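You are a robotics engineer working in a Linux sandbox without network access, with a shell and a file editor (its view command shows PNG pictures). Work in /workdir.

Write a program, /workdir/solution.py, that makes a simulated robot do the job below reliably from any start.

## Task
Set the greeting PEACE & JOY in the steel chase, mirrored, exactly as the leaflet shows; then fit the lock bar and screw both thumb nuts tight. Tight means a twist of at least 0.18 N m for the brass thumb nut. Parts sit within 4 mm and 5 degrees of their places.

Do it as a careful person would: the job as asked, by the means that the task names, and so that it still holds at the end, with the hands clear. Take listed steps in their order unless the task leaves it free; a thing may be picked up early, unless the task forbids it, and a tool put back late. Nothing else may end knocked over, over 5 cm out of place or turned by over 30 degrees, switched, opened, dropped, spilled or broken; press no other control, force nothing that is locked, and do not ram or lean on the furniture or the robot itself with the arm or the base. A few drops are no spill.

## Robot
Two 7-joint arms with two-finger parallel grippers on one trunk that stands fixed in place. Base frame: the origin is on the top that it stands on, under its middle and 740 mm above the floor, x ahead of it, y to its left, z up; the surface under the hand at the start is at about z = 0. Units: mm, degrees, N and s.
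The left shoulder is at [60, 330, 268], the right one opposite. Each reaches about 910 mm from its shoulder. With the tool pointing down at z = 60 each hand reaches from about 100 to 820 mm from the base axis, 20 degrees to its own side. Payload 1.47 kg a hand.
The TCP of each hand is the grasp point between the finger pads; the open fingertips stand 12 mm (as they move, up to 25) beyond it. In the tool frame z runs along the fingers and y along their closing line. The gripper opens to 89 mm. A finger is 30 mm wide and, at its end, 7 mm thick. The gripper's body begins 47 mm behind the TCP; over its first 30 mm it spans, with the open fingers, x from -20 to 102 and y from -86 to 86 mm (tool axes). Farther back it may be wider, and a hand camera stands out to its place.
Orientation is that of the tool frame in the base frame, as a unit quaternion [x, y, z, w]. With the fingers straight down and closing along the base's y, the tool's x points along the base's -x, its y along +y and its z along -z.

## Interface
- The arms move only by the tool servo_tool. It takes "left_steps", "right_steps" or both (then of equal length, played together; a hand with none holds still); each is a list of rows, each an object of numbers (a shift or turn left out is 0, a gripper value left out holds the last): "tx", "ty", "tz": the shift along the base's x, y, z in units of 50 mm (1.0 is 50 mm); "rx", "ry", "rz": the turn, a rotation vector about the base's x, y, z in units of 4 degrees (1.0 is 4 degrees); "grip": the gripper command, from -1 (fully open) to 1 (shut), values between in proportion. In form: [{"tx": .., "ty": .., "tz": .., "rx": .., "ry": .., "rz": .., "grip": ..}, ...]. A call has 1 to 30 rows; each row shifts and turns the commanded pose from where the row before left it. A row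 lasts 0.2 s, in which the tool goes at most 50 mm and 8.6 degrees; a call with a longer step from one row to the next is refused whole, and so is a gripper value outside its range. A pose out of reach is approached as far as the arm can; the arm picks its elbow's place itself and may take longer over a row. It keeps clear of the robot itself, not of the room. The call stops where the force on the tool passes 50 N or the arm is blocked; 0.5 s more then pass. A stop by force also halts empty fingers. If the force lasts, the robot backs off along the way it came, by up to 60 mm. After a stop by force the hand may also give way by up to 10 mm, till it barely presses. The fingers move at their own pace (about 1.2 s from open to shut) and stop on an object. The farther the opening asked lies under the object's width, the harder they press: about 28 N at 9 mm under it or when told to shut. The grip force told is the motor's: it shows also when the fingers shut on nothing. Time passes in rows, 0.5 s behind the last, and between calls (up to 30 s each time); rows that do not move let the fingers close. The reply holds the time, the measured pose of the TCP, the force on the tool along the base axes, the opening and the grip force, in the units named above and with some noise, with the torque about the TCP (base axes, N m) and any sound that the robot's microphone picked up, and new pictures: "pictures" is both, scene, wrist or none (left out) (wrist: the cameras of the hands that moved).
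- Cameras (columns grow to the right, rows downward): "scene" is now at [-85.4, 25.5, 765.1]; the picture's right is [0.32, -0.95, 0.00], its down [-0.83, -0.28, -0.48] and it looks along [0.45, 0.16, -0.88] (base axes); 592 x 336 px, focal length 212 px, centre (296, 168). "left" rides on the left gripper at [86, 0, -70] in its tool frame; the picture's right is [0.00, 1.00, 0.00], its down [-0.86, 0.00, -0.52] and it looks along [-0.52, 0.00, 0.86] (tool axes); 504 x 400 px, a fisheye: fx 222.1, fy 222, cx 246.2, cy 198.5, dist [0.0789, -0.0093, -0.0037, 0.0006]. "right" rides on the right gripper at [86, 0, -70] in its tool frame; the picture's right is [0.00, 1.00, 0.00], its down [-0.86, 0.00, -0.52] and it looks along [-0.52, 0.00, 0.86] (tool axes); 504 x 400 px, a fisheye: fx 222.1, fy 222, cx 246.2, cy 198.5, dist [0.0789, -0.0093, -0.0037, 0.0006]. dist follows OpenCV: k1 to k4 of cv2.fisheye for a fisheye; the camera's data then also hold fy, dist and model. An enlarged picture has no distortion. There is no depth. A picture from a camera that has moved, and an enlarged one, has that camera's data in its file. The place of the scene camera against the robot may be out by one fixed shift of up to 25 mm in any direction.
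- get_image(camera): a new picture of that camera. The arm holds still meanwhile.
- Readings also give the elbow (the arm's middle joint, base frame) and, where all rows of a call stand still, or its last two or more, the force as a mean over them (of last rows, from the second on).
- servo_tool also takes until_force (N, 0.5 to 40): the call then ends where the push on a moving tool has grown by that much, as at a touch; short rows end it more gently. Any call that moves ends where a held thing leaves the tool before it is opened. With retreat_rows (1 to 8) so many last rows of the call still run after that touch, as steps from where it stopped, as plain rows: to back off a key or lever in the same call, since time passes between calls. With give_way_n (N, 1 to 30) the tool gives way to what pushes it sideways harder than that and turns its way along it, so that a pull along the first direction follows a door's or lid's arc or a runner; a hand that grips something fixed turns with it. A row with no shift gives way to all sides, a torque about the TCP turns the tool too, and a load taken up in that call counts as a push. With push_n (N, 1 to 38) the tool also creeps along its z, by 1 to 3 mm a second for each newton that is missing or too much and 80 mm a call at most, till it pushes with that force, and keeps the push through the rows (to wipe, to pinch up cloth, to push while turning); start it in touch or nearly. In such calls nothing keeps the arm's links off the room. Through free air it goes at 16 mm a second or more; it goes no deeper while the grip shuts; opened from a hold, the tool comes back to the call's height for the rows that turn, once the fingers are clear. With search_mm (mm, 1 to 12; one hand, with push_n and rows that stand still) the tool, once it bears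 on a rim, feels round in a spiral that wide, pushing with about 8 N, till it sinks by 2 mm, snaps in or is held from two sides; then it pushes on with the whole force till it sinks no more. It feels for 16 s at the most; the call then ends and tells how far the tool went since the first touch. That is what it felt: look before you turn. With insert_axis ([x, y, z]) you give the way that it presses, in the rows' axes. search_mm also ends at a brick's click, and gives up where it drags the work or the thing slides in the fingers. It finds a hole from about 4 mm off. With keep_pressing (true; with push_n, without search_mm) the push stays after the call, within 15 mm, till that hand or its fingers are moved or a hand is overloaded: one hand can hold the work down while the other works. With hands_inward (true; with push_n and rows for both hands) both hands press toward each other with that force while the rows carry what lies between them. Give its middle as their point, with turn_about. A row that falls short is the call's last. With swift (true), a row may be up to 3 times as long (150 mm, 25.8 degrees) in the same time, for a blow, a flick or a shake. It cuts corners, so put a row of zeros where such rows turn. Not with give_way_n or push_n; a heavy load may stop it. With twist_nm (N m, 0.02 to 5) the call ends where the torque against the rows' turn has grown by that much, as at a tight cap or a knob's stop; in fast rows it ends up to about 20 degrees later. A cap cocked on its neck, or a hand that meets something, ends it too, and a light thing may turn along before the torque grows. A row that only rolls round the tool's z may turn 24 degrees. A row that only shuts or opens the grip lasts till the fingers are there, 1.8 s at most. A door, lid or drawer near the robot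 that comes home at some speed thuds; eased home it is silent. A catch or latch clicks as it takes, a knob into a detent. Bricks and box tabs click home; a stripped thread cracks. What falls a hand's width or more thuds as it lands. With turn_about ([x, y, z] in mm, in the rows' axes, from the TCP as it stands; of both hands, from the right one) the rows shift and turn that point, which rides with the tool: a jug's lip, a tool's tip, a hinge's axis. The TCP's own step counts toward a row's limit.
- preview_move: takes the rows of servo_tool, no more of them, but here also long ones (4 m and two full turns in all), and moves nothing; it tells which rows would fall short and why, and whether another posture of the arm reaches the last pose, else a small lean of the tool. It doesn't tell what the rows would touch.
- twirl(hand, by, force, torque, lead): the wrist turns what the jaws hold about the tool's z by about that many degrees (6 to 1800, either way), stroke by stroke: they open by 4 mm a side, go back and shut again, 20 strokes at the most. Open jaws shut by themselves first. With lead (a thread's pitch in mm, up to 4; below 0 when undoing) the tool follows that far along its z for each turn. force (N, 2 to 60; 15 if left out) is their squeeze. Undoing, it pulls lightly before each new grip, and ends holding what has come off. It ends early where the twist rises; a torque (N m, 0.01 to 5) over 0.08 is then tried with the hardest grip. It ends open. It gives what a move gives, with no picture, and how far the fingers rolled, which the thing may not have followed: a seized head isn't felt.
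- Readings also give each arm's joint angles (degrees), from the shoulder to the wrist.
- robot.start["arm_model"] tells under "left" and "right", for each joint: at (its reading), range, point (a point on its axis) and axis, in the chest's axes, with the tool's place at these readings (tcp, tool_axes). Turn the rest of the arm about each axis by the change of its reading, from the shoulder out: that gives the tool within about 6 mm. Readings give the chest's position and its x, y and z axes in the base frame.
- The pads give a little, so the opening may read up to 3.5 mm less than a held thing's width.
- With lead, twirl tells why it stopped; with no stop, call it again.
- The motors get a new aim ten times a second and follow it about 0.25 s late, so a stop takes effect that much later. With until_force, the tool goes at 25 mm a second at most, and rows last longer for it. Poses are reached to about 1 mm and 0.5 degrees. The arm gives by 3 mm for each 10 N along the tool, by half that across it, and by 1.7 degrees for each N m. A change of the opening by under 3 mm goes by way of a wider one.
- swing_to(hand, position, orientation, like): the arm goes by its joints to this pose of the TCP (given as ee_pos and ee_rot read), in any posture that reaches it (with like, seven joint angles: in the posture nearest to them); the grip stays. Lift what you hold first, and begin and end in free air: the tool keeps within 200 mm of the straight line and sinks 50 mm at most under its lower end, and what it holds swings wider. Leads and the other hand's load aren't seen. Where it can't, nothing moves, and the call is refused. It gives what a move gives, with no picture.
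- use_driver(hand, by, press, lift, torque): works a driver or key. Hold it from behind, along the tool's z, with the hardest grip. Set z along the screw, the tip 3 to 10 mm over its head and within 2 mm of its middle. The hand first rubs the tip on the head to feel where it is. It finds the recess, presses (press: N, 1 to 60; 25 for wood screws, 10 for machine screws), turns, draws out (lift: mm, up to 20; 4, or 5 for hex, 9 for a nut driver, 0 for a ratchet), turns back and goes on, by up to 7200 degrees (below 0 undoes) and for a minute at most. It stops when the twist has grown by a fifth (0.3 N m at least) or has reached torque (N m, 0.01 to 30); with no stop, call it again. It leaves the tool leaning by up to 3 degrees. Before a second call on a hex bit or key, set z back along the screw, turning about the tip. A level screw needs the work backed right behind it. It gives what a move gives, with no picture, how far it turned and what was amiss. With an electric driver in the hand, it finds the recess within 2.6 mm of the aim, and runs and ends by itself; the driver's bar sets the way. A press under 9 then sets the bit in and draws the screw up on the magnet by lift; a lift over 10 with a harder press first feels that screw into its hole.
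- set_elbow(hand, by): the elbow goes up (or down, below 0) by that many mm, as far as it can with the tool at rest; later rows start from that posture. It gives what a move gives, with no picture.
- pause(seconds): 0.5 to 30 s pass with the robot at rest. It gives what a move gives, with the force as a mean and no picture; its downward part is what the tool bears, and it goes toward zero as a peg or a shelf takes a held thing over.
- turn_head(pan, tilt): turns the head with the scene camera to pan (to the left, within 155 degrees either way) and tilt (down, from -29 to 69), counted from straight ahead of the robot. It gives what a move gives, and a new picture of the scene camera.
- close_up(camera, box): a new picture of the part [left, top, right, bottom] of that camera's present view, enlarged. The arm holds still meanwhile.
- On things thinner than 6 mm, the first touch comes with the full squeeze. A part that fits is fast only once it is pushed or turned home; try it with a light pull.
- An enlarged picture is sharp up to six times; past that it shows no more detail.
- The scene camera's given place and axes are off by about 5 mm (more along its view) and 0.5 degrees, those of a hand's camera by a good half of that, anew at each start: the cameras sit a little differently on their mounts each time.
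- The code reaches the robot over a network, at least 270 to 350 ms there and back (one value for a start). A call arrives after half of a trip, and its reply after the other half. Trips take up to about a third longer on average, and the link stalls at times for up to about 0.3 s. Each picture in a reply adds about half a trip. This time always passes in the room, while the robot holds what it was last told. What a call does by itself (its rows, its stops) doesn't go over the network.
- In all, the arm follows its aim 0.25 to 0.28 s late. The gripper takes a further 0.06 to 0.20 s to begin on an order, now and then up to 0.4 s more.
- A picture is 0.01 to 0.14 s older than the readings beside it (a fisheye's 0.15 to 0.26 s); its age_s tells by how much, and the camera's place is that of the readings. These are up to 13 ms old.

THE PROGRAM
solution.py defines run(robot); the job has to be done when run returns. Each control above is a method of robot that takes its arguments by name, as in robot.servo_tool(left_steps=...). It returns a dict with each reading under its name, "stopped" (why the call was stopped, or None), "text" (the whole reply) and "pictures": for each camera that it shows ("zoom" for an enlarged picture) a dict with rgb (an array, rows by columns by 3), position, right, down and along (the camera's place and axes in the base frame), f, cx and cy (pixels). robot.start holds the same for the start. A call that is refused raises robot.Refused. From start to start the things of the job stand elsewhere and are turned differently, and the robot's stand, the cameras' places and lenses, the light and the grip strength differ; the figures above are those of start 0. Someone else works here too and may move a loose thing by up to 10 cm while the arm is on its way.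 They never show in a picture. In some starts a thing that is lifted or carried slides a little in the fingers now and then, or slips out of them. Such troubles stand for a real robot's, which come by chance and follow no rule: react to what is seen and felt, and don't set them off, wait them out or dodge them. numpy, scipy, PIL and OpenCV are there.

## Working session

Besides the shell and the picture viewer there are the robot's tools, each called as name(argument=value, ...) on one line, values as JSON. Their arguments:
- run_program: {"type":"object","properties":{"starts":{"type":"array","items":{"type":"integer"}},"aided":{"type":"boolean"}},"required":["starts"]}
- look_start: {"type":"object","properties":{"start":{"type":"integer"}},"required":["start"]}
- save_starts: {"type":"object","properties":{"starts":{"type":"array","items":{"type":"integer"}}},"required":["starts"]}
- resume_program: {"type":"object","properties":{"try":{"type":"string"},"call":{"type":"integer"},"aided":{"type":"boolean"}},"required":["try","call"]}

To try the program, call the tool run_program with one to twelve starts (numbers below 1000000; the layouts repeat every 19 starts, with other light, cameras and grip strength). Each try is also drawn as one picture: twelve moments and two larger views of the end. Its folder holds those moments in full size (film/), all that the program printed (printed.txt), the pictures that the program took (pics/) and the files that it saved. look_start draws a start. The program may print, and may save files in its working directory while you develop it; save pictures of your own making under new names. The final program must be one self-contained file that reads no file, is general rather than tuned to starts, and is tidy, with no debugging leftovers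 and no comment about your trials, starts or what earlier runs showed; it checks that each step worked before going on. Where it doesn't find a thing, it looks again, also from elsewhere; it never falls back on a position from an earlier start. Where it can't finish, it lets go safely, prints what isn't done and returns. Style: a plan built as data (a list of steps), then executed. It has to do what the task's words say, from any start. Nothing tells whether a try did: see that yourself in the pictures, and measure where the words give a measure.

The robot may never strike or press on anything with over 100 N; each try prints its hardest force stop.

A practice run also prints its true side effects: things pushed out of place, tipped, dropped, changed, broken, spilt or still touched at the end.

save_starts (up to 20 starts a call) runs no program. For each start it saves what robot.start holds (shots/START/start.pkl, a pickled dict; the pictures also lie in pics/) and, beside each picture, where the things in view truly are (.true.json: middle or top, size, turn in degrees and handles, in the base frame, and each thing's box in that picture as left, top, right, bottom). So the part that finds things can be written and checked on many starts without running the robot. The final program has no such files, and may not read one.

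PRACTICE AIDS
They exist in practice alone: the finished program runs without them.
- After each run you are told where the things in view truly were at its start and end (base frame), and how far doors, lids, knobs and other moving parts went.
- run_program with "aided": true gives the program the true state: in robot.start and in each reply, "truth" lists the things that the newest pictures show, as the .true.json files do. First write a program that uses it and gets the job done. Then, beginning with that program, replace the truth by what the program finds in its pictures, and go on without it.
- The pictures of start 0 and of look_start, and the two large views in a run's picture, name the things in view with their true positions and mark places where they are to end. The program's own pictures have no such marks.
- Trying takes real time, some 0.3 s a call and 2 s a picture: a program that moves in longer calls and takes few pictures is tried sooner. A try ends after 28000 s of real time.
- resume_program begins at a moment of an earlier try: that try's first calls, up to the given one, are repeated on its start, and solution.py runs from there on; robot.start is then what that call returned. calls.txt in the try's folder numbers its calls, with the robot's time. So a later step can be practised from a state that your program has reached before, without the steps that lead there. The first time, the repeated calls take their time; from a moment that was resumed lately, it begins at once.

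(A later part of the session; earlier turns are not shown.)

```bash
cd /workdir/dev; cat src/10_head.py src/20_geometry.py; cut -c1-160 src/15_glyphs.py | head -40
```

```text
"""Set PEACE & JOY in the steel chase, fit the lock bar and tighten both thumb nuts.

The job is the list of steps that build_plan() returns; run() executes it. Lengths are in mm,
angles in degrees, and a pose is a 4 x 4 matrix in the base frame. A part's own frame has its
origin in the middle of its foot, x along the line of type, y toward the glyph's top and z up.
"""
from collections import Counter, deque
from dataclasses import dataclass, replace
from functools import lru_cache
from itertools import islice, product
from typing import Callable

import cv2
import numpy as np
from scipy.ndimage import gaussian_filter1d
from scipy.spatial.transform import Rotation

# ---------------------------------------------------------------------------------------------
# The kit
# ---------------------------------------------------------------------------------------------

# The leaflet's two lines, each from the chase's closed end, and their channels' middles.
LINES = (
    ("star", "E", "C", "A", "E", "P", "star"),
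    ("spacer", "tree", "Y", "O", "J", "&", "spacer"),
)
LINE_Y = (28.5, -28.5)
WIDTHS = {"P": 25, "E": 23, "A": 33, "C": 27, "&": 35, "J": 19, "O": 31, "Y": 29,
          "star": 30, "tree": 26, "spacer": 25}
BLOCK_LENGTH, BLOCK_HEIGHT, GLYPH_TOP = 36.0, 20.0, 23.0
BED_Z, RAIL_Z, STUD_Z = 8.0, 18.0, 32.0
WALL_X, RAIL_END_X, STUD_X = -105.0, 86.0, 101.7
STUD_Y = (40.0, -40.0)
BAR_SIZE = (28.0, 124.0, 12.0)
NUT_SIZE = (26.0, 26.0, 24.0)
BAR_TOP, THREAD_Z = BED_Z + BAR_SIZE[2], 26.0   # a nut rests at THREAD_Z till it is turned
LEAFLET_WIDTH, LEAFLET_LENGTH, LEAFLET_SLOPE = 420.0, 297.0, 60.0


def home_x(line, index):
    """Where the middle of a block belongs along the chase."""
    widths = [WIDTHS[kind] for kind in LINES[line]]
    return WALL_X + sum(widths[:index]) + widths[index] / 2


def leeway(line, index):
    """How far short of home a block may stay and still leave room to put the next one in."""
    kind, *following = LINES[line][index:]
    if not following:
        return 0.0
    return RAIL_END_X + 4 - WIDTHS[following[0]] - WIDTHS[kind] / 2 - home_x(line, index)



# ---------------------------------------------------------------------------------------------
# Geometry
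# ---------------------------------------------------------------------------------------------

def frame(x=0.0, y=0.0, z=0.0, yaw=0.0, pitch=0.0, roll=0.0):
    """The pose at (x, y, z), turned about z, then about its own y, then about its own x."""
    pose = np.eye(4)
    pose[:3, :3] = Rotation.from_euler("ZYX", [yaw, pitch, roll], degrees=True).as_matrix()
    pose[:3, 3] = x, y, z
    return pose


def nudge(delta):
    """The pose given by a shift and a rotation vector."""
    pose = np.eye(4)
    pose[:3, :3] = cv2.Rodrigues(np.radians(delta[3:6]))[0]
    pose[:3, 3] = delta[:3]
    return pose


def shifted(pose, by):
    """The pose moved along the base axes."""
    moved = pose.copy()
    moved[:3, 3] += by
    return moved


def inverse(pose):
    return np.linalg.inv(pose)


def transform(pose, points):
    return np.asarray(points, float) @ pose[:3, :3].T + pose[:3, 3]


def wrapped(angle, period=360.0):
    return (angle + period / 2) % period - period / 2


def heading(vector):
    return float(np.degrees(np.arctan2(vector[1], vector[0])))


def yaw_of(pose):
    return heading(pose[:, 0])


def lean_of(pose):
    """The angle between a pose's z axis and straight up."""
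    return float(np.degrees(np.arccos(np.clip(pose[2, 2], -1, 1))))


def turn_between(start, end):
    """The rotation vector about the base axes that takes one pose's axes to the other's."""
    return Rotation.from_matrix(end[:3, :3] @ start[:3, :3].T).as_rotvec(degrees=True)


def apart(first, second):
    """The level distance between two poses."""
    return float(np.linalg.norm(first[:2, 3] - second[:2, 3]))


def around(point, reach):
    """The corners of a level square about a point."""
    return point[:2] - reach, point[:2] + reach


def unit(vectors):
    return vectors / (np.linalg.norm(vectors, axis=-1, keepdims=True) + 1e-12)


class Box:
    """A box between two corners of a frame."""

    def __init__(self, pose, low, high):
        self.pose, self.low, self.high = pose, np.array(low, float), np.array(high, float)
        self.into = inverse(pose)

    def at(self, pose):
        return Box(pose @ self.pose, self.low, self.high)

    def distance(self, points):
        """Signed distances of points from the box."""
        local = transform(self.into, points)
        over = np.maximum(self.low - local, local - self.high)
        return np.linalg.norm(np.maximum(over, 0), axis=-1) + np.minimum(over.max(axis=-1), 0)

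    def crossing(self, eye, points, margin=0.0):
        """At what share of the way from the eye to each point the box, grown by margin, begins."""
        start = transform(self.into, eye)
        along = transform(self.into, points) - start + 1e-9
        first, second = (self.low - margin - start) / along, (self.high + margin - start) / along
        enter = np.minimum(first, second).max(axis=-1)
        leave = np.maximum(first, second).min(axis=-1)
        return np.where((enter < leave) & (leave > 0), enter, np.inf)

    def hides(self, eye, points, margin):
        return self.crossing(eye, points, margin) < 1


class Post:
    """The room round an arm's foot that the robot keeps its hands out of; it widens upward."""

    def __init__(self, axis):
        self.axis = axis

    def distance(self, points):
        radius = np.interp(points[..., 2], (15, 60), (70, 86))
        return np.linalg.norm(points[..., :2] - self.axis, axis=-1) - radius


# A box standing on each of its six faces, upright first, and the 24 turns that keep it square.
FACES_DOWN = [frame(), frame(pitch=90), frame(pitch=-90), frame(roll=90), frame(roll=-90),
              frame(roll=180)]
SQUARE_TURNS = [frame(yaw=yaw) @ face for face in FACES_DOWN for yaw in range(0, 360, 90)]


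def fingertip(opening):
    """How far the fingertips stand beyond the TCP; they swing on 55 mm links."""
    return float(np.sqrt(55.0 ** 2 - (opening / 2 - 9.5) ** 2) - 29.8)


def finger_boxes(opening):
    """Each finger's plate and the rib on its back, in the tool frame."""
    tip, inner = fingertip(opening), opening / 2
    return [box for side in (frame(), frame(yaw=180)) for box in (
        Box(side, (-15.5, inner, tip - 60), (15.5, inner + 7, tip)),
        Box(side, (-10, inner + 7, tip - 60), (10, inner + 15, tip - 8)))]

# Outlines of the raised, mirrored glyphs in tenths of a millimetre: the rim, then any holes.
GLYPHS = {
    "P": (
        "-65,137 -84,123 -99,98 -103,47 -96,15 -83,-6 -59,-23 -34,-30 14,-31 17,-34 17,-124 "
        "-19,-132 -22,-146 5,-149 100,-147 101,-134 77,-128 73,-120 74,125 79,130 103,135 103,149 "
        "-18,149",
        "-13,125 17,124 18,16 15,-6 -8,-6 -25,0 -37,12 -44,30 -44,94 -37,110 -27,120",
    ),
    "E": (
        "-79,149 -80,76 -68,77 -61,124 3,127 21,123 20,18 15,14 -33,14 -40,45 -52,46 -50,-42 "
        "-40,-40 -33,-9 17,-9 20,-12 21,-123 14,-127 -69,-124 -73,-120 -81,-70 -92,-68 -90,-148 "
        "93,-148 92,-135 69,-128 67,-109 67,119 70,129 93,136 93,147",
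    ),
    "A": (
        "-28,148 -121,-122 -129,-130 -142,-134 -143,-147 -27,-148 -27,-135 -55,-128 -31,-53 "
        "-17,-49 68,-49 79,-63 98,-126 93,-130 67,-134 65,-147 142,-148 143,-135 128,-130 "
        "119,-114 29,146",
        "22,103 63,-25 -19,-27 -3,35 15,81 18,100",
    ),
    "C": (
        "-105,137 -109,134 -108,67 -95,67 -89,107 -66,122 -44,128 -16,128 16,116 32,99 46,69 "
        "52,39 54,-13 50,-51 41,-80 26,-104 7,-120 -13,-127 -40,-128 -79,-116 -92,-105 -98,-59 "
        "-112,-58 -115,-72 -112,-131 -81,-142 -36,-149 6,-148 52,-133 68,-122 95,-90 112,-42 "
        "115,-18 112,41 104,72 92,97 75,118 55,133 12,148 -37,150",
    ),
    "&": (
        "95,134 67,147 19,149 -9,140 -26,125 -35,106 -37,89 -31,59 -15,39 20,16 -55,-56 -63,-35 "
        "-68,9 -47,16 -48,29 -143,28 -142,16 -121,7 -107,-38 -86,-85 -131,-127 -153,-133 "
        "-153,-144 -76,-145 -48,-123 -24,-137 0,-145 66,-149 113,-138 141,-117 154,-87 154,-51 "
        "145,-26 133,-10 92,17 109,46 116,74 116,96 111,114",
        "83,-16 95,-40 98,-80 91,-103 76,-119 55,-127 19,-126 -5,-118 -27,-102 70,-7",
        "36,129 54,125 64,104 64,82 59,63 42,39 25,52 15,79 18,114 25,124",
    ),
    "J": (
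        "-71,149 -73,135 -49,127 -48,-68 -38,-108 -22,-130 0,-144 25,-149 70,-144 74,-137 72,-77 "
        "60,-78 54,-115 37,-126 22,-124 13,-116 4,-88 4,127 30,134 32,147 13,150",
    ),
    "O": (
        "-31,149 -63,140 -86,127 -104,110 -119,85 -129,56 -134,25 -134,-18 -128,-54 -106,-102 "
```

```bash
cd /workdir/dev; cat src/30_shapes.py src/40_vision.py
```

```text
# ---------------------------------------------------------------------------------------------
# Shapes: the edges by which a thing shows in a picture
# ---------------------------------------------------------------------------------------------

# How a thing's colour (red, green, blue) differs from what lies around it.
YELLOWER, DARKER, REDDER, UNLIKE = (1, 0, -1), (-1, 0, 0), (0, -1, 0), (0, 0, 0)
BEVEL = 0.8


def edge(start, end, face, other_face, contrast, spacing, bevel=0.0):
    """Samples of one edge, as rows of point, tangent, its two faces' normals, contrast and bevel."""
    start, end = np.array(start, float), np.array(end, float)
    count = int(round(np.linalg.norm(end - start) / spacing))
    points = start + ((np.arange(count) + 0.5) / max(count, 1))[:, None] * (end - start)
    rest = np.r_[unit(end - start), face, other_face, contrast, bevel]
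    return np.c_[points, np.tile(rest, (count, 1))]


def prism(outline, low, high, contrast, spacing, bevel=0.0):
    """The edges of an anticlockwise outline raised from low (None: only its top) to high."""
    outline = np.array(outline, float)
    following = np.roll(outline, -1, axis=0)
    sides = np.c_[unit(following - outline)[:, ::-1] * (1, -1), np.zeros(len(outline))]
    edges = []
    for start, end, side, before in zip(outline, following, sides, np.roll(sides, 1, axis=0)):
        under = (0, 0, -1) + 0.01 * side if low is None else side
        edges.append(edge([*start, high], [*end, high], (0, 0, 1), under, contrast, spacing, bevel))
        if low is not None:
            edges.append(edge([*start, low], [*end, low], (0, 0, -1), side, contrast, spacing, bevel))
        if bevel:
            edges.append(edge([*start, low], [*start, high], side, before, contrast, spacing, bevel))
    return np.vstack(edges)


def rectangle(x_low, y_low, x_high, y_high):
    return [(x_low, y_low), (x_high, y_low), (x_high, y_high), (x_low, y_high)]


def circle(radius, y=0.0, corners=16):
    angles = np.arange(corners) * 2 * np.pi / corners
    return np.c_[np.cos(angles), np.sin(angles)] * radius / np.cos(np.pi / corners) + (0, y)


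def glyph_outlines(kind):
    return [np.array([corner.split(",") for corner in text.split()], float) / 10
            for text in GLYPHS[kind]]


@dataclass(eq=False)
class Shape:
    edges: np.ndarray
    size: tuple       # along x, y and z
    solids: list      # boxes that fill it
    face: float       # height of the face by which it is found from above
    period: float     # the turn after which it looks the same; 0 if it is round

    @property
    def middle(self):
        return np.array([0, 0, self.size[2] / 2])

    @property
    def core(self):
        """The middle of what can be gripped: a block without its glyph, a nut's head."""
        return (self.solids[0].low + self.solids[0].high) / 2

    def plain(self):
        """The shape without its glyph or holes."""
        return replace(self, edges=self.edges[self.edges[:, -1] > 0])

    def turned(self, turn):
        """A turn made about the core, as a pose in the shape's own frame."""
        return frame(*self.core) @ turn @ frame(*-self.core)

    def seen_from(self, eye):
        """Points, tangents, outward directions and contrasts of the edges that the eye sees.

        These are the outline and, on a thing with no colour of its own, the creases within it.
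        """
        points, tangents, face, other_face, contrast, bevel = np.split(
            self.edges, (3, 6, 9, 12, 15), axis=1)
        sight, outward = unit(eye - points), unit(face + other_face)
        shows, other_shows = (sight * face).sum(1) > 0, (sight * other_face).sum(1) > 0
        outline = shows != other_shows
        keep = outline | (shows & bevel.any(1) & ~contrast.any(1))
        for solid in self.solids:
            keep &= ~solid.hides(eye, points, -1.0)
        grazed = unit(outward - sight * (outward * sight).sum(1, keepdims=True))
        points = points + bevel * outline[:, None] * (grazed - outward)
        return points[keep], tangents[keep], outward[keep], contrast[keep]


def slab(width, length, height, contrast):
    """The edges and the solid of a slightly bevelled block."""
    x, y = width / 2 - 0.2, length / 2 - 0.2
    edges = prism(rectangle(-x, -y, x, y), 0.2, height - 0.25, contrast, 2.0, BEVEL)
    return edges, [Box(frame(), (-x, -y, 0), (x, y, height))]


def block_shape(kind):
    width = WIDTHS[kind]
    if kind == "spacer":
        edges, solids = slab(width, BLOCK_LENGTH, BLOCK_HEIGHT, UNLIKE)
        return Shape(edges, (width, BLOCK_LENGTH, BLOCK_HEIGHT), solids, BLOCK_HEIGHT, 180)
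    edges, solids = slab(width, BLOCK_LENGTH, BLOCK_HEIGHT, YELLOWER)
    ink = REDDER if kind == "star" else DARKER
    relief = [prism(line, BLOCK_HEIGHT, GLYPH_TOP, ink, 1.8) for line in glyph_outlines(kind)]
    return Shape(np.vstack([edges, *relief]), (width, BLOCK_LENGTH, GLYPH_TOP), solids,
                 (BLOCK_HEIGHT + GLYPH_TOP) / 2, 180 if kind in ("O", "star") else 360)


def bar_shape():
    edges, solids = slab(*BAR_SIZE, UNLIKE)
    holes = [prism(circle(4.1, y), None, BAR_SIZE[2], UNLIKE, 1.5) for y in STUD_Y]
    top = edges[edges[:, 2] > BAR_SIZE[2] - 0.7]
    return Shape(np.vstack([top, *holes]), BAR_SIZE, solids, BAR_SIZE[2], 180)


def nut_shape():
    head = prism(circle(12.7, corners=40), 12.2, 23.7, YELLOWER, 2.0, BEVEL)
    neck = prism(circle(7.8, corners=28), 0.2, 11.0, YELLOWER, 2.0, BEVEL)
    solids = [Box(frame(yaw=yaw), (-12.6, -5, 11.5), (12.6, 5, 24)) for yaw in range(0, 180, 30)]
    bore = prism(circle(3.4), None, 23.7, DARKER, 1.3)
    return Shape(np.vstack([head, bore, neck[neck[:, 2] < 10.9]]), NUT_SIZE, solids, 23.7, 0)


def chase_shape(contrast=DARKER):
    wall, end = WALL_X, RAIL_END_X
    half = [(-123, -64), (end, -64), (end, -47), (wall, -47), (wall, -10), (end, -10)]
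    rails = prism(half + [(x, -y) for x, y in half[::-1]], BED_Z + 0.4, RAIL_Z - 0.5, contrast, 4.0)
    flush_with_bed = (rails[:, 2] < BED_Z + 1) & ((rails[:, 0] < -122) | (abs(rails[:, 1]) > 63))
    tag = prism(rectangle(-119, -58.3, -109, -36.3), None, RAIL_Z, YELLOWER, 1.5)
    solids = [Box(frame(), (-123, -64, 0), (123, 64, BED_Z)),
              Box(frame(), (-123, -64, 0), (wall, 64, RAIL_Z))]
    solids += [Box(frame(), (wall, low, 0), (end, high, RAIL_Z))
               for low, high in ((-64, -47), (-10, 10), (47, 64))]
    solids += [Box(frame(STUD_X, y), (-3, -3, 0), (3, 3, STUD_Z)) for y in STUD_Y]
    return Shape(np.vstack([rails[~flush_with_bed], tag]), (246, 128, STUD_Z), solids, RAIL_Z, 360)


def fingers_shape(opening):
    """The outline of both fingertips as the hand's own camera sees it, in the tool frame."""
    tip, inner, edges = fingertip(opening) - 1.8, opening / 2, []
    for side in (1, -1):
        pad, back = side * inner, side * (inner + 7.25)
        for start, end, face, other_face in (
                ((13, pad, tip), (-12, pad, tip), (0, -side, 0), (0, 0, 1)),
                ((-14.5, pad, tip - 3), (-14.5, pad, tip - 28), (0, -side, 0), (-1, 0, 0)),
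                ((15.5, back, tip), (15.5, back, tip - 12), (1, 0, 0), (0, side, 0)),
                ((15.5, back - side, tip), (15.5, back - 4 * side, tip), (1, 0, 0), (0, 0, 1))):
            edges.append(edge(start, end, face, other_face, DARKER, 0.7))
    return Shape(np.vstack(edges), (), [], 0, 360)


SHAPES = {kind: block_shape(kind) for kind in WIDTHS}
SHAPES.update(bar=bar_shape(), nut=nut_shape(), chase=chase_shape())
SHADED_CHASE = chase_shape(UNLIKE)   # in a shadow the bed may be darker than the rails


@dataclass(eq=False)
class Part:
    kind: str
    pose: np.ndarray

    @property
    def shape(self):
        return SHAPES[self.kind]

    @property
    def middle(self):
        return transform(self.pose, self.shape.middle)

    @property
    def stands_on_table(self):
        return self.corners()[::2, 2].max() < 3.5

    def align_with(self, pose):
        """Of the poses in which the part looks as it does, take the one turned least from a pose."""
        yaws = (0, 180) if self.shape.period == 180 else (0,)
        rolls = (0, 180) if self.kind in ("spacer", "bar") else (0,)
        alike = [self.pose @ self.shape.turned(frame(yaw=yaw, roll=roll))
                 for yaw, roll in product(yaws, rolls)]
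        self.pose = min(alike, key=lambda same: np.linalg.norm(turn_between(same, pose)))

    def boxes(self):
        return [solid.at(self.pose) for solid in self.shape.solids]

    def corners(self):
        x, y, z = self.shape.size
        return transform(self.pose, list(product((-x / 2, x / 2), (-y / 2, y / 2), (0, z))))


# ---------------------------------------------------------------------------------------------
# Vision: measuring poses by fitting edges
# ---------------------------------------------------------------------------------------------

CAMERA_AT = (86.0, 0.0, -70.0)
CAMERA_AXES = frame(pitch=-31.11) @ frame(yaw=90)

# The ways in which a fit may move a thing: rows of shift and turn in the base's axes.
FREE = np.eye(6)
LEVEL, UPRIGHT = FREE[[0, 1, 5]], FREE[[0, 1, 2, 5]]


def tool_behind(picture):
    """The tool's pose according to a hand camera's data."""
    axes = np.array([picture["right"], picture["down"], picture["along"]]).T
    tool = frame(*picture["position"])
    tool[:3, :3] = Rotation.from_matrix(axes @ CAMERA_AXES[:3, :3].T).as_matrix()
    return tool @ inverse(frame(*CAMERA_AT))


class View:
    """An enlarged picture of a hand camera, with the tool's pose at that moment.

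    mount is that hand's correction of its camera's place; all its views share it.
    """

    def __init__(self, picture, tool, opening, mount):
        self.rgb = np.asarray(picture["rgb"], np.float32)
        self.focal, self.centre = picture["f"], np.array([picture["cx"], picture["cy"]])
        self.tool, self.opening, self.mount = tool, opening, mount
        self.fingers = [box.at(self.tool) for box in finger_boxes(opening)]

    def camera(self):
        return self.tool @ shifted(nudge(self.mount), CAMERA_AT) @ CAMERA_AXES

    def project(self, points):
        local = transform(inverse(self.camera()), points)
        return self.centre + self.focal * local[..., :2] / np.maximum(local[..., 2:], 1.0)

    def shows(self, points, hiders):
        """Which points lie inside the picture and behind none of the boxes."""
        pixels, eye = self.project(points), self.camera()[:3, 3]
        shown = ((pixels > 3) & (pixels < np.array(self.rgb.shape[1::-1]) - 4)).all(axis=-1)
        for box in hiders:
            shown[shown] = ~box.hides(eye, points[shown], 0.8)
        return shown

    def colours(self, pixels, blur=0.0):
        image = cv2.GaussianBlur(self.rgb, (0, 0), blur) if blur > 0.4 else self.rgb
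        return cv2.remap(image, pixels.astype(np.float32), None, cv2.INTER_LINEAR,
                         borderMode=cv2.BORDER_REPLICATE)

    def balanced(self, colours):
        """Colours as shares of the grey that fills most of the picture."""
        return (colours + 4) / (np.median(self.rgb[::8, ::8].reshape(-1, 3), axis=0) + 4)

    def scale(self, point):
        """Pixels to the millimetre at a point."""
        return self.focal / max(transform(inverse(self.camera()), point)[2], 50.0)


class Match:
    """Where a view shows the edges of a shape, within reach (mm) of where a pose puts them."""

    def __init__(self, view, shape, pose, reach, hiders):
        eye = transform(inverse(pose), view.camera()[:3, 3])
        points, tangents, outward, contrast = shape.seen_from(eye)
        shown = view.shows(transform(pose, points), hiders)
        shown &= contrast.any(1) | (transform(pose, points)[:, 2] > 7)   # grey is lost in its own shadow
        self.view, self.points = view, points[shown]
        self.is_telling = shown.sum() > np.clip(0.1 * len(shown), 15, 60)
        self.scale = view.scale(pose[:3, 3])
        self.normals = self.found = np.zeros((0, 2))
        self.strength = np.zeros(0)
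        if shown.any():
            pixels = view.project(transform(pose, self.points))
            along = unit(view.project(transform(pose, self.points + tangents[shown])) - pixels)
            outside = view.project(transform(pose, self.points + outward[shown])) - pixels
            normals = along[:, ::-1] * (1, -1)
            self.normals = normals * np.sign((normals * outside).sum(1))[:, None]
            self.search(pixels, along, contrast[shown], max(reach * self.scale, 2.5))

    def search(self, pixels, along, contrast, reach):
        offsets = np.arange(-round(2 * reach) - 5, round(2 * reach) + 6) / 2
        lines = pixels[:, None] + offsets[:, None] * self.normals[:, None]
        profile = np.mean([self.view.colours(lines + k * along[:, None]) for k in (-1, 0, 1)], 0)
        drop = -2 * gaussian_filter1d(profile, 1.6, axis=1, order=1)
        response = np.where(contrast.any(1)[:, None], (drop * contrast[:, None]).sum(2),
                            np.linalg.norm(drop, axis=2) / np.sqrt(3))
        liked = np.exp(-0.5 * (offsets / reach) ** 2)
        best, rows = (response * liked)[:, 5:-5].argmax(1) + 5, np.arange(len(pixels))
        before, peak, after = (response[rows, best + k] for k in (-1, 0, 1))
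        bend = np.minimum(before - 2 * peak + after, -1e-6)
        offset = offsets[best] + 0.25 * np.clip((before - after) / bend, -2, 2)
        self.found = pixels + offset[:, None] * self.normals
        self.strength = np.clip(peak / (0.02 * profile.mean() + 0.5), 0, 1)

    def misses(self, pose):
        """How many pixels each edge point lies from the edge found for it."""
        pixels = self.view.project(transform(pose, self.points))
        return ((pixels - self.found) * self.normals).sum(1)

    def weights(self, pose, reach):
        spread = max(0.35 * reach * self.scale, 0.6)
        return self.strength / (1 + (self.misses(pose) / spread) ** 2)

    def hits(self, pose):
        return self.strength * (abs(self.misses(pose)) < max(0.9, 0.4 * self.scale))


def improvement(misses, weights, count, stiffness, strain=0.0):
    """One weighted Gauss-Newton step for count unknowns, each held back by a spring."""
    now = misses(np.zeros(count))
    slopes = np.column_stack([(misses(step) - now) / 0.01 for step in 0.01 * np.eye(count)])
    normal = slopes.T @ (slopes * weights[:, None]) + np.eye(count) * stiffness
    return -np.linalg.solve(normal, slopes.T @ (weights * now) + stiffness * strain)


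def fit(views, shape, pose, freedoms=LEVEL, reaches=(3, 2, 1.2, 1.2), hiders=()):
    """The pose that best puts a shape's edges on those seen, and the share of edges that agree."""

    def changed(step):
        middle = transform(pose, shape.middle)
        return shifted(nudge(step @ freedoms) @ shifted(pose, -middle), middle)

    def misses(step):
        trial = changed(step)
        return np.concatenate([match.misses(trial) for match in matches])

    if not shape.period:
        spin = np.r_[0, 0, 0, pose[:3, 2]]
        freedoms = freedoms - np.outer(freedoms @ spin, spin)
    for reach in reaches:
        matches = [Match(view, shape, pose, reach, [*view.fingers, *hiders]) for view in views]
        matches = [match for match in matches if match.is_telling]
        if not matches:
            return pose, 0.0
        views = [match.view for match in matches]
        for _ in range(2):
            weights = np.concatenate([match.weights(pose, reach) for match in matches])
            pose = changed(improvement(misses, weights, len(freedoms), 0.3))
    return pose, float(np.concatenate([match.hits(pose) for match in matches]).mean())


def fit_held(view, load):
    """The pose in the tool frame of a part that may have slid or swung between the pads.

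    Of fits that agree about equally well, the one with the smallest change is believed.
    """
    freedoms = np.kron(np.eye(2), view.tool[:3, :3].T)[[0, 1, 2, 4, 5]]
    pinch, gripped = view.tool @ frame(z=fingertip(view.opening) - 5), view.tool @ load.pose
    best_score, best = -np.inf, None
    for z, x, pitch in product((0, 4), (0, 4, -4, 8, -8), (0, 4, -4, 9, -9, 15, -15)):
        guess = pinch @ frame(x, 0, z, pitch=pitch) @ inverse(pinch) @ gripped
        pose, agreement = fit([view], load.shape, guess, freedoms)
        change = np.r_[pose[:3, 3] - gripped[:3, 3], turn_between(gripped, pose)]
        score = agreement - 0.01 * np.linalg.norm(change)
        if score > best_score:
            best_score, best = score, (inverse(view.tool) @ pose, agreement)
        if score > 0.8:
            break
    return best


def calibrate(finger_view, chase_views=(), chase=None):
    """Correct a camera's mount till its fingers and the chase show where they are; True if so."""
    mount, fingers = finger_view.mount, fingers_shape(finger_view.opening)
    chase = frame() if chase is None else chase

    def poses(step):
        return [finger_view.tool] + [chase @ frame(*step[6:8], 0, step[8])] * len(chase_views)

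    def misses(step):
        mount[:] += step[:6]
        result = np.concatenate([match.misses(pose) for match, pose in zip(matches, poses(step))])
        mount[:] -= step[:6]
        return result

    turn_stiffness = 30.0 if chase_views else 1e5
    stiffness = np.repeat([0.3, turn_stiffness, 0.3], 3)
    for reach in (3, 2, 1.2, 1.2) if chase_views else (8, 6, 4, 2, 1):
        matches = [Match(finger_view, fingers, finger_view.tool, reach, ())]
        matches += [Match(view, SHAPES["chase"], chase, reach, view.fingers) for view in chase_views]
        for _ in range(2):
            weights = [match.weights(pose, reach) for match, pose in zip(matches, poses(np.zeros(9)))]
            weights[0] = weights[0] * 0.3
            step = improvement(misses, np.concatenate(weights), 9, stiffness, np.r_[mount, 0, 0, 0])
            mount[:] += step[:6]
            chase = chase @ frame(*step[6:8], 0, step[8])
    return matches[0].hits(finger_view.tool).mean() > 0.7
```

```bash
cd /workdir/dev; cat src/45_search.py src/47_fallen.py
```

```text
# ---------------------------------------------------------------------------------------------
# Vision: finding things in a plan view of the table
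# ---------------------------------------------------------------------------------------------

CELL = 1.5

# The share of a shape's edges that must be seen where a pose puts them: for a thing that is
# expected there, and for one that has fallen.
AGREED, CONVINCING = 0.45, 0.6


class Plan:
    """Views merged on a level plane; rows run along the base's x and columns along its y."""

    def __init__(self, views, area, height, cell, feature):
        (x_low, y_low), (x_high, y_high) = area
        grid = np.meshgrid(np.arange(x_low, x_high, cell), np.arange(y_low, y_high, cell),
                           [height], indexing="ij")
        self.points, self.cell = np.concatenate(grid, axis=2), cell
        total, weight = 0.0, 1e-9
        for view in views:
            sight = self.points - view.camera()[:3, 3]
            shown = view.shows(self.points, view.fingers).astype(np.uint8)
            shown = cv2.erode(shown, np.ones((5, 5), np.uint8))
            trust = (shown * unit(sight)[..., 2] ** 12)[..., None]
            blur = 0.4 * cell * view.focal / abs(sight[0, 0, 2])
            total = total + trust * feature(view.colours(view.project(self.points), blur), view)
            weight = weight + trust
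        self.image = (total / weight).astype(np.float32)
        self.seen = weight[..., 0] > 1e-6

    def correlate(self, template):
        pad = len(template) // 2
        padded = np.pad(self.image, ((pad, pad), (pad, pad), (0, 0)))
        return cv2.matchTemplate(padded, template, cv2.TM_CCORR)

    def peaks(self, score, least, spacing, most):
        """The cells of the highest scores, at least spacing apart."""
        score, cells = score.copy(), []
        while len(cells) < most and score.max() > least:
            cell = np.unravel_index(score.argmax(), score.shape)
            score[np.linalg.norm(self.points - self.points[cell], axis=2) < spacing] = -np.inf
            cells.append(cell)
        return cells


def slopes_of(colours):
    """The change of log colour from cell to cell along x and along y."""
    image = cv2.GaussianBlur(np.log(colours + 12), (0, 0), 0.6)
    return cv2.Sobel(image, -1, 0, 1) / 8, cv2.Sobel(image, -1, 1, 0) / 8


def edge_feature(colours, view):
    """Edges as vectors of twice their direction, so that either polarity counts alike."""
    dx, dy = slopes_of(colours)
    doubled = np.dstack([(dx * dx - dy * dy).mean(2), (2 * dx * dy).mean(2)])
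    return doubled / (np.linalg.norm(doubled, axis=2, keepdims=True) + 0.02 ** 2)


def rise_feature(colours, view):
    """Edges as vectors toward their brighter side."""
    rise = np.dstack([slope.mean(2) for slope in slopes_of(colours)])
    return rise / (np.linalg.norm(rise, axis=2, keepdims=True) + 0.03)


def lightness(colours):
    """A lightness in which every glyph, black, red or green, is dark on its wood."""
    return np.minimum(0.8 * colours[..., 0], colours[..., 1])


def ink_feature(colours, view):
    """Lightness, and warmth against the grey table."""
    colours = view.balanced(colours)
    return np.dstack([lightness(colours), (colours[..., 0] - colours[..., 2]) / colours.sum(axis=2)])


def outline_template(shape, yaw, cell):
    """The edge_feature of a shape's top face, scaled so that a perfect match scores one."""
    top = shape.edges[abs(shape.edges[:, 2] - shape.face) < 0.7]
    turn = frame(yaw=yaw)
    half = int(np.hypot(*shape.size[:2]) / 2 / cell) + 2
    cells = np.round(transform(turn, top[:, :3])[:, :2] / cell).astype(int) + half
    x, y, _ = transform(turn, top[:, 3:6]).T
    template = np.zeros((2 * half + 1, 2 * half + 1, 2), np.float32)
    np.add.at(template, tuple(cells.T), np.c_[y * y - x * x, -2 * x * y] / len(top))
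    return template


def find_by_outline(views, kind, area, least, allowed=True):
    """Upright things of one kind whose outline scores at least so much, the best first."""
    shape = SHAPES[kind]
    cell = 2 * CELL if kind == "chase" else CELL
    plan = Plan(views, area, shape.face, cell, edge_feature)
    yaws = np.arange(0, shape.period or 1, np.degrees(2.5 * cell / np.hypot(*shape.size[:2])))
    scores = np.array([plan.correlate(outline_template(shape, yaw, cell)) for yaw in yaws])
    for row, column in plan.peaks(scores.max(0) * allowed, least, 22, 6):
        x, y, _ = plan.points[row, column]
        pose = frame(x, y, 0, yaws[scores[:, row, column].argmax()])
        pose, agreement = fit(views, shape, pose, reaches=(2 * cell, 2, 1.2, 1.2))
        if agreement > AGREED or kind == "chase":
            yield Part(kind, pose)


@lru_cache(maxsize=None)
def glyph_templates(cell, half):
    """Every glyph at every tenth degree: labels, patterns of zero mean and unit length, masks."""
    labels, patterns, masks, fine, size = [], [], [], 6, 2 * half + 1

    def drawn(outlines, yaw):
        canvas = np.zeros((size * fine, size * fine), np.float32)
        turned = [np.array(line) @ frame(yaw=yaw)[:2, :2].T for line in outlines]
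        corners = [np.round(line[:, ::-1] * fine / cell + (size * fine - 1) / 2) for line in turned]
        cv2.fillPoly(canvas, [line.astype(np.int32) for line in corners], 1.0)
        canvas = cv2.GaussianBlur(canvas, (0, 0), 0.5 * fine)
        return cv2.resize(canvas, (size, size), interpolation=cv2.INTER_AREA).ravel()

    for kind in GLYPHS:
        x, y = WIDTHS[kind] / 2, BLOCK_LENGTH / 2
        for yaw in range(0, SHAPES[kind].period, 10):
            mask = drawn([rectangle(-x, -y, x, y)], yaw) > 0.8
            pattern = -drawn(glyph_outlines(kind), yaw)
            labels.append((kind, yaw))
            patterns.append(unit((pattern - pattern[mask].mean()) * mask))
            masks.append(mask)
    return labels, np.array(patterns, np.float32), np.array(masks, np.float32)


def face_sightings(views, kind, pose, hiders=()):
    """For each view of a type block's face: its colours, where they should be ink, and its slant."""
    x, y = np.meshgrid(np.arange(1, WIDTHS[kind] - 0.9, 0.5) - WIDTHS[kind] / 2,
                       np.arange(1, BLOCK_LENGTH - 0.9, 0.5) - BLOCK_LENGTH / 2)
    points = transform(pose, np.dstack([x, y, np.full_like(x, BLOCK_HEIGHT)]))
    for view in views:
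        shown = view.shows(points, [*view.fingers, *hiders])
        sight = unit(transform(inverse(pose), view.camera()[:3, 3]) - (0, 0, BLOCK_HEIGHT))
        if shown.mean() > 0.5 and sight[2] > 0.1:
            ink = np.zeros(x.shape, np.float32)
            for height in np.linspace(0, GLYPH_TOP - BLOCK_HEIGHT, 7):
                origin = (x[0, 0], y[0, 0]) + height * sight[:2] / sight[2]
                corners = [np.round((line - origin) * 16).astype(np.int32) for line in glyph_outlines(kind)]
                cv2.fillPoly(ink, corners, 1.0, shift=3)
            colours = view.balanced(view.colours(view.project(points)))
            yield colours[shown], cv2.GaussianBlur(ink, (0, 0), 1.0)[shown], sight[2] * shown.mean()


def likeness(views, kind, pose):
    """The correlation of what the views show on a type block's face with its glyph."""
    total, weight = 0.0, 1e-9
    for colours, ink, slant in face_sightings(views, kind, pose):
        shade = -lightness(colours)
        total += slant ** 8 * unit(shade - shade.mean()) @ unit(ink - ink.mean())
        weight += slant ** 8
    return float(total / weight)


def inking(views, kind, pose, hiders):
    """By how many square millimetres ink outweighs bare wood where a pose puts a glyph."""
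    total = 0.0
    for colours, ink, slant in face_sightings(views, kind, pose, hiders):
        wooden = -np.diff(colours).max(axis=1) > 0.03 * colours.sum(axis=1)
        total += slant * ink @ np.where(wooden, -0.25, 0.25)
    return total


def find_type(views, plan, allowed):
    """The type blocks that stand face up in a plan of ink_feature."""
    half = 17
    labels, patterns, masks = glyph_templates(plan.cell, half)
    windows = np.lib.stride_tricks.sliding_window_view(
        np.pad(plan.image[..., 0], half), (2 * half + 1, 2 * half + 1))

    def scores(rows, columns):
        patches = windows[rows, columns].reshape(len(rows), -1)
        spread = patches ** 2 @ masks.T - (patches @ masks.T) ** 2 / masks.sum(1)
        return patches @ patterns.T / np.sqrt(np.maximum(spread, 0) + 0.5)

    best = np.zeros(allowed.shape, np.float32)
    cells = np.argwhere(allowed)
    for first in range(0, len(cells), 4000):
        rows, columns = cells[first:first + 4000].T
        best[rows, columns] = scores(rows, columns).max(1)
    blocks = []
    for row, column in plan.peaks(best, 0.6, 10, 40):
        kind, yaw = labels[scores([row], [column]).argmax()]
        pose = frame(*plan.points[row, column, :2], 0, yaw)
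        if all(apart(pose, block.pose) > 18 for block in blocks):
            pose, agreement = fit(views, SHAPES[kind], pose)
            if agreement > AGREED and likeness(views, kind, pose) > 0.55:
                blocks.append(Part(kind, pose))
    return blocks


def bore_shade(views, nut):
    """How light the middle of a nut's head is against the ring round it; a knob has no bore."""
    rings = np.array([np.c_[circle(radius), np.full(16, NUT_SIZE[2] - 1)] for radius in (1, 7)])
    points = transform(nut.pose, rings)
    shades = [view.colours(view.project(points))[..., 0] for view in views
              if view.shows(points, view.fingers).all()]
    return min((bore.mean() / np.percentile(ring, 20) for bore, ring in shades), default=1.0)


def find_parts(views, area, taken):
    """The kit's parts that stand upright on the table within an area, outside the boxes taken."""
    plan = Plan(views, area, SHAPES["E"].face, CELL, ink_feature)
    warmth = cv2.blur(plan.image[..., 1], (13, 13))
    wooden = cv2.blur((plan.image[..., 1] > 0.1).astype(np.float32), (21, 21)) > 0.2
    feet = plan.points * (1, 1, 0) + (0, 0, 7)

    def free(parts):
        boxes = [*taken, *(box for part in parts for box in part.boxes())]
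        return np.all([plan.seen, *(box.distance(feet) > 6 for box in boxes)], axis=0)

    parts = list(find_by_outline(views, "bar", area, 0.75, free([])))
    brass = find_by_outline(views, "nut", area, 0.75, free(parts) & (warmth > 0.2))
    parts += [nut for nut in brass if bore_shade(views, nut) < 0.75]
    parts += find_type(views, plan, free(parts) & wooden)
    parts += find_by_outline(views, "spacer", area, 0.58, free(parts) & (warmth < 0.02))
    return parts


def find_warm_spots(views, area, taken):
    """Where something of the colour of wood or brass lies outside the boxes taken."""
    plan = Plan(views, area, 12.0, 2 * CELL, ink_feature)
    warm = cv2.blur((plan.image[..., 1] > 0.1).astype(np.float32), (7, 7))
    free = np.all([plan.seen, *(box.distance(plan.points) > 12 for box in taken)], axis=0)
    return [plan.points[cell] for cell in plan.peaks(warm * free, 0.5, 50, 3)]


def find_leaflet(views, area):
    """The pose of the middle of the leaflet's foot, x pointing behind it; None if not seen."""
    cell = 4.0
    plan = Plan(views, area, 0.0, cell, rise_feature)
    half = int(LEAFLET_WIDTH / 2 / cell) + 1
    foot = np.outer(np.arange(1 - half, half), (0, 1, 0))
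    best, pose = 0.35, None
    for yaw in np.arange(-30, 30.1, 1.0):
        turn = frame(yaw=yaw)
        template = np.zeros((2 * half + 1, 2 * half + 1, 2), np.float32)
        cells = np.round(transform(turn, foot)[:, :2]).astype(int) + half
        np.add.at(template, tuple(cells.T), turn[:2, 0] / len(foot))
        score = plan.correlate(template)
        for peak in plan.peaks(score, best, 1, 1):
            best, pose = score[peak], frame(*plan.points[peak], yaw)
    return pose


# ---------------------------------------------------------------------------------------------
# Vision: finding a fallen part, however it lies
# ---------------------------------------------------------------------------------------------

class Ground:
    """The heights of the known things round a point, on a grid of one millimetre."""

    def __init__(self, boxes, point, half=200):
        self.corner, sky = point[:2] - half, 1e5
        grid = np.dstack([*np.indices((2 * half, 2 * half)), np.zeros((2 * half, 2 * half))])
        tops = [box.crossing((*point[:2], sky), grid + (*self.corner, 0)) for box in boxes]
        heights = sky * (1 - np.min([np.ones(grid.shape[:2]), *tops], axis=0))
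        self.heights = cv2.erode(heights.astype(np.float32), np.ones((4, 4), np.uint8))

    def gaps(self, shape, poses):
        """How far a shape in each of the poses would have to sink to lie on the ground."""
        x, y, z = np.moveaxis(poses[:, :3, :3] @ hull(shape).T + poses[:, :3, 3:], 1, 0)
        rows, columns = (np.clip(value - low, 0, len(self.heights) - 1).astype(int)
                         for value, low in zip((x, y), self.corner))
        return (z - self.heights[rows, columns]).min(axis=1)


@lru_cache(maxsize=None)
def hull(shape):
    """Points all over a shape's surface."""
    if not shape.period:
        rings = ((8, 0), (13, 12), (13, 24), (4, 24))
        return np.float32([(*corner, z) for radius, z in rings for corner in circle(radius, 0, 12)])
    body = shape.solids[0]
    steps = [np.linspace(low, high, int((high - low) / 11) + 2) for low, high in zip(body.low, body.high)]
    points = np.array(list(product(*steps)))
    relief = shape.edges[shape.edges[:, 2] > body.high[2] + 1, :3][::8]
    return np.float32([*points[body.distance(points) > -0.1], *relief])


class Evidence:
    """A view prepared for judging many poses of a part at once."""

    def __init__(self, view, boxes, point):
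        self.view, self.scale = view, view.scale(point)
        rows, columns = np.indices(view.rgb.shape[:2])[:, ::2, ::2]
        rays = np.dstack([(np.dstack([columns, rows]) - view.centre) / view.focal, np.ones(rows.shape)])
        eye, sights = view.camera()[:3, 3], transform(view.camera(), rays)
        depth = np.min([box.crossing(eye, sights) for box in (*boxes, *view.fingers)], axis=0)
        self.depth = cv2.resize(np.float32(np.minimum(depth, 1e4)), view.rgb.shape[1::-1],
                                interpolation=cv2.INTER_NEAREST)
        self.edges = edge_feature(cv2.GaussianBlur(view.rgb, (0, 0), 0.8), view)
        self.warm = np.float32(cv2.blur(ink_feature(view.rgb, view)[..., 1], (3, 3)) > 0.1)

    @lru_cache(maxsize=3)
    def maps(self, blur):
        edges = cv2.GaussianBlur(self.edges, (0, 0), blur * self.scale) * blur * self.scale
        edges /= np.maximum(np.linalg.norm(edges, axis=2, keepdims=True), 0.9)
        return np.float32(np.dstack([edges, self.depth]))

    def votes(self, kind, poses, blur):
        """For each pose, how many points of the outline are borne out and how many should show."""
        shape = SHAPES[kind]
        edges = shape.plain().edges
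        edges = np.float32(edges[::max(len(edges) // 60, 1) if shape.period else 3])
        points, tangents, *faces = np.split(edges[:, :12], 4, axis=1)
        poses = np.float32(inverse(self.view.camera())) @ poses
        turns, places = poses[:, :3, :3], poses[:, :3, 3:]
        eyes = -(turns * places).sum(axis=1)
        shows, other_shows = (eyes @ face.T > (face * points).sum(axis=1) for face in faces)

        def sampled(image, where):
            x, y, z = np.moveaxis(turns @ np.float32(where).T + places, 1, 0)
            pixels = [np.float32(middle + self.view.focal * value / z)
                      for middle, value in zip(self.view.centre.tolist(), (x, y))]
            return cv2.remap(image, *pixels, cv2.INTER_NEAREST), x / z, y / z, z

        seen, x, y, z = sampled(self.maps(blur), points)
        warm = sampled(self.warm, shape.core + 0.8 * (points - shape.core))[0]
        across, down, ahead = np.moveaxis(turns @ tangents.T, 1, 0)
        across, down = across - x * ahead, down - y * ahead
        borne = seen[..., 0] * (across ** 2 - down ** 2) - seen[..., 1] * 2 * across * down
        borne /= across ** 2 + down ** 2 + 1e-6
        borne -= 0.5 * (warm if kind in ("spacer", "bar") else 1 - warm)
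        outline = (shows != other_shows) & (z < seen[..., 2] + 2)
        return np.array([(borne * outline).sum(axis=1), outline.sum(axis=1)])


def likely_poses(evidence, ground, kind, point):
    """Distinct poses in which a part could lie near a point, the best borne out first.

    Many are drawn at random; round after round the best of them are kept and scattered less.
    """
    shape, random = SHAPES[kind], np.random.default_rng()

    def scattered(poses, count, shift, tilt, yaw):
        poses = np.float32(poses)[random.integers(len(poses), size=count)]
        cores = poses[:, :3, :3] @ shape.core + poses[:, :3, 3]
        tilts = random.normal(size=(count, 3)) * (tilt, tilt, 0) * (random.random((count, 1)) < 0.7)
        yaws = random.normal(size=(count, 1)) * (0, 0, yaw)
        for turns in (tilts, yaws):
            poses[:, :3, :3] = Rotation.from_rotvec(turns, degrees=True).as_matrix() @ poses[:, :3, :3]
        poses[:, :3, 3] = cores + shift * random.normal(size=(count, 3)) - poses[:, :3, :3] @ shape.core
        poses[:, 2, 3] -= ground.gaps(shape, poses)
        return poses

    def best_distinct(batches, blur, most):
        votes = np.hstack([sum(view.votes(kind, batch, blur) for view in evidence) for batch in batches])
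        poses = np.vstack(batches)[np.argsort(-votes[0] / (votes[1] + 20))[:10000]]
        axes = poses[:, :3, :3] * np.sqrt(shape.size)
        marks = np.c_[poses[:, :3, :3] @ shape.core + poses[:, :3, 3],
                      (axes @ axes.transpose(0, 2, 1)).reshape(-1, 9)]
        left, kept = np.ones(len(poses), bool), []
        while left.any() and len(kept) < most:
            kept.append(left.argmax())
            left &= np.linalg.norm(marks - marks[kept[-1]], axis=1) > 4
        return poses[kept]

    poses = [frame(*point) @ face @ frame(*-shape.core) for face in FACES_DOWN]
    for batches, scatter, blur, most in ((20, (22, 22, 180), 2.2, 500), (6, (3, 9, 9), 1.4, 120),
                                         (3, (1.5, 5, 5), 0.8, 30), (1, (0.8, 2.5, 2.5), 0.6, 8)):
        poses = best_distinct([scattered(poses, 20000, *scatter) for _ in range(batches)], blur, most)
    return np.float64(poses)


def find_fallen(views, kind, point, boxes):
    """The pose of a part that lies in any way on the table or on the boxes; None if not seen."""
    shape, ground = SHAPES[kind], Ground(boxes, point)
    evidence = [Evidence(view, boxes, point) for view in views]
    outline = shape.plain() if kind in GLYPHS else shape

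    def resting(guesses):
        fits = (fit(views, outline, guess, FREE, hiders=boxes) for guess in guesses)
        return [(pose, agreement) for pose, agreement in fits
                if agreement > AGREED and abs(ground.gaps(shape, pose[None])[0]) < 5]

    fits = resting(likely_poses(evidence, ground, kind, point))
    pose, agreement = max(fits, key=lambda found: found[1], default=(None, 0.0))
    if agreement < CONVINCING:
        return None
    if kind in GLYPHS:
        sides = shape.solids[0].high - shape.solids[0].low
        fits = resting(pose @ shape.turned(turn) for turn in SQUARE_TURNS
                       if np.allclose(abs(turn[:3, :3]) @ sides, sides, atol=5.5))
        pose, _ = max(fits, key=lambda found: inking(views, kind, found[0], boxes) + 200 * found[1],
                      default=(None, 0.0))
    return pose
```

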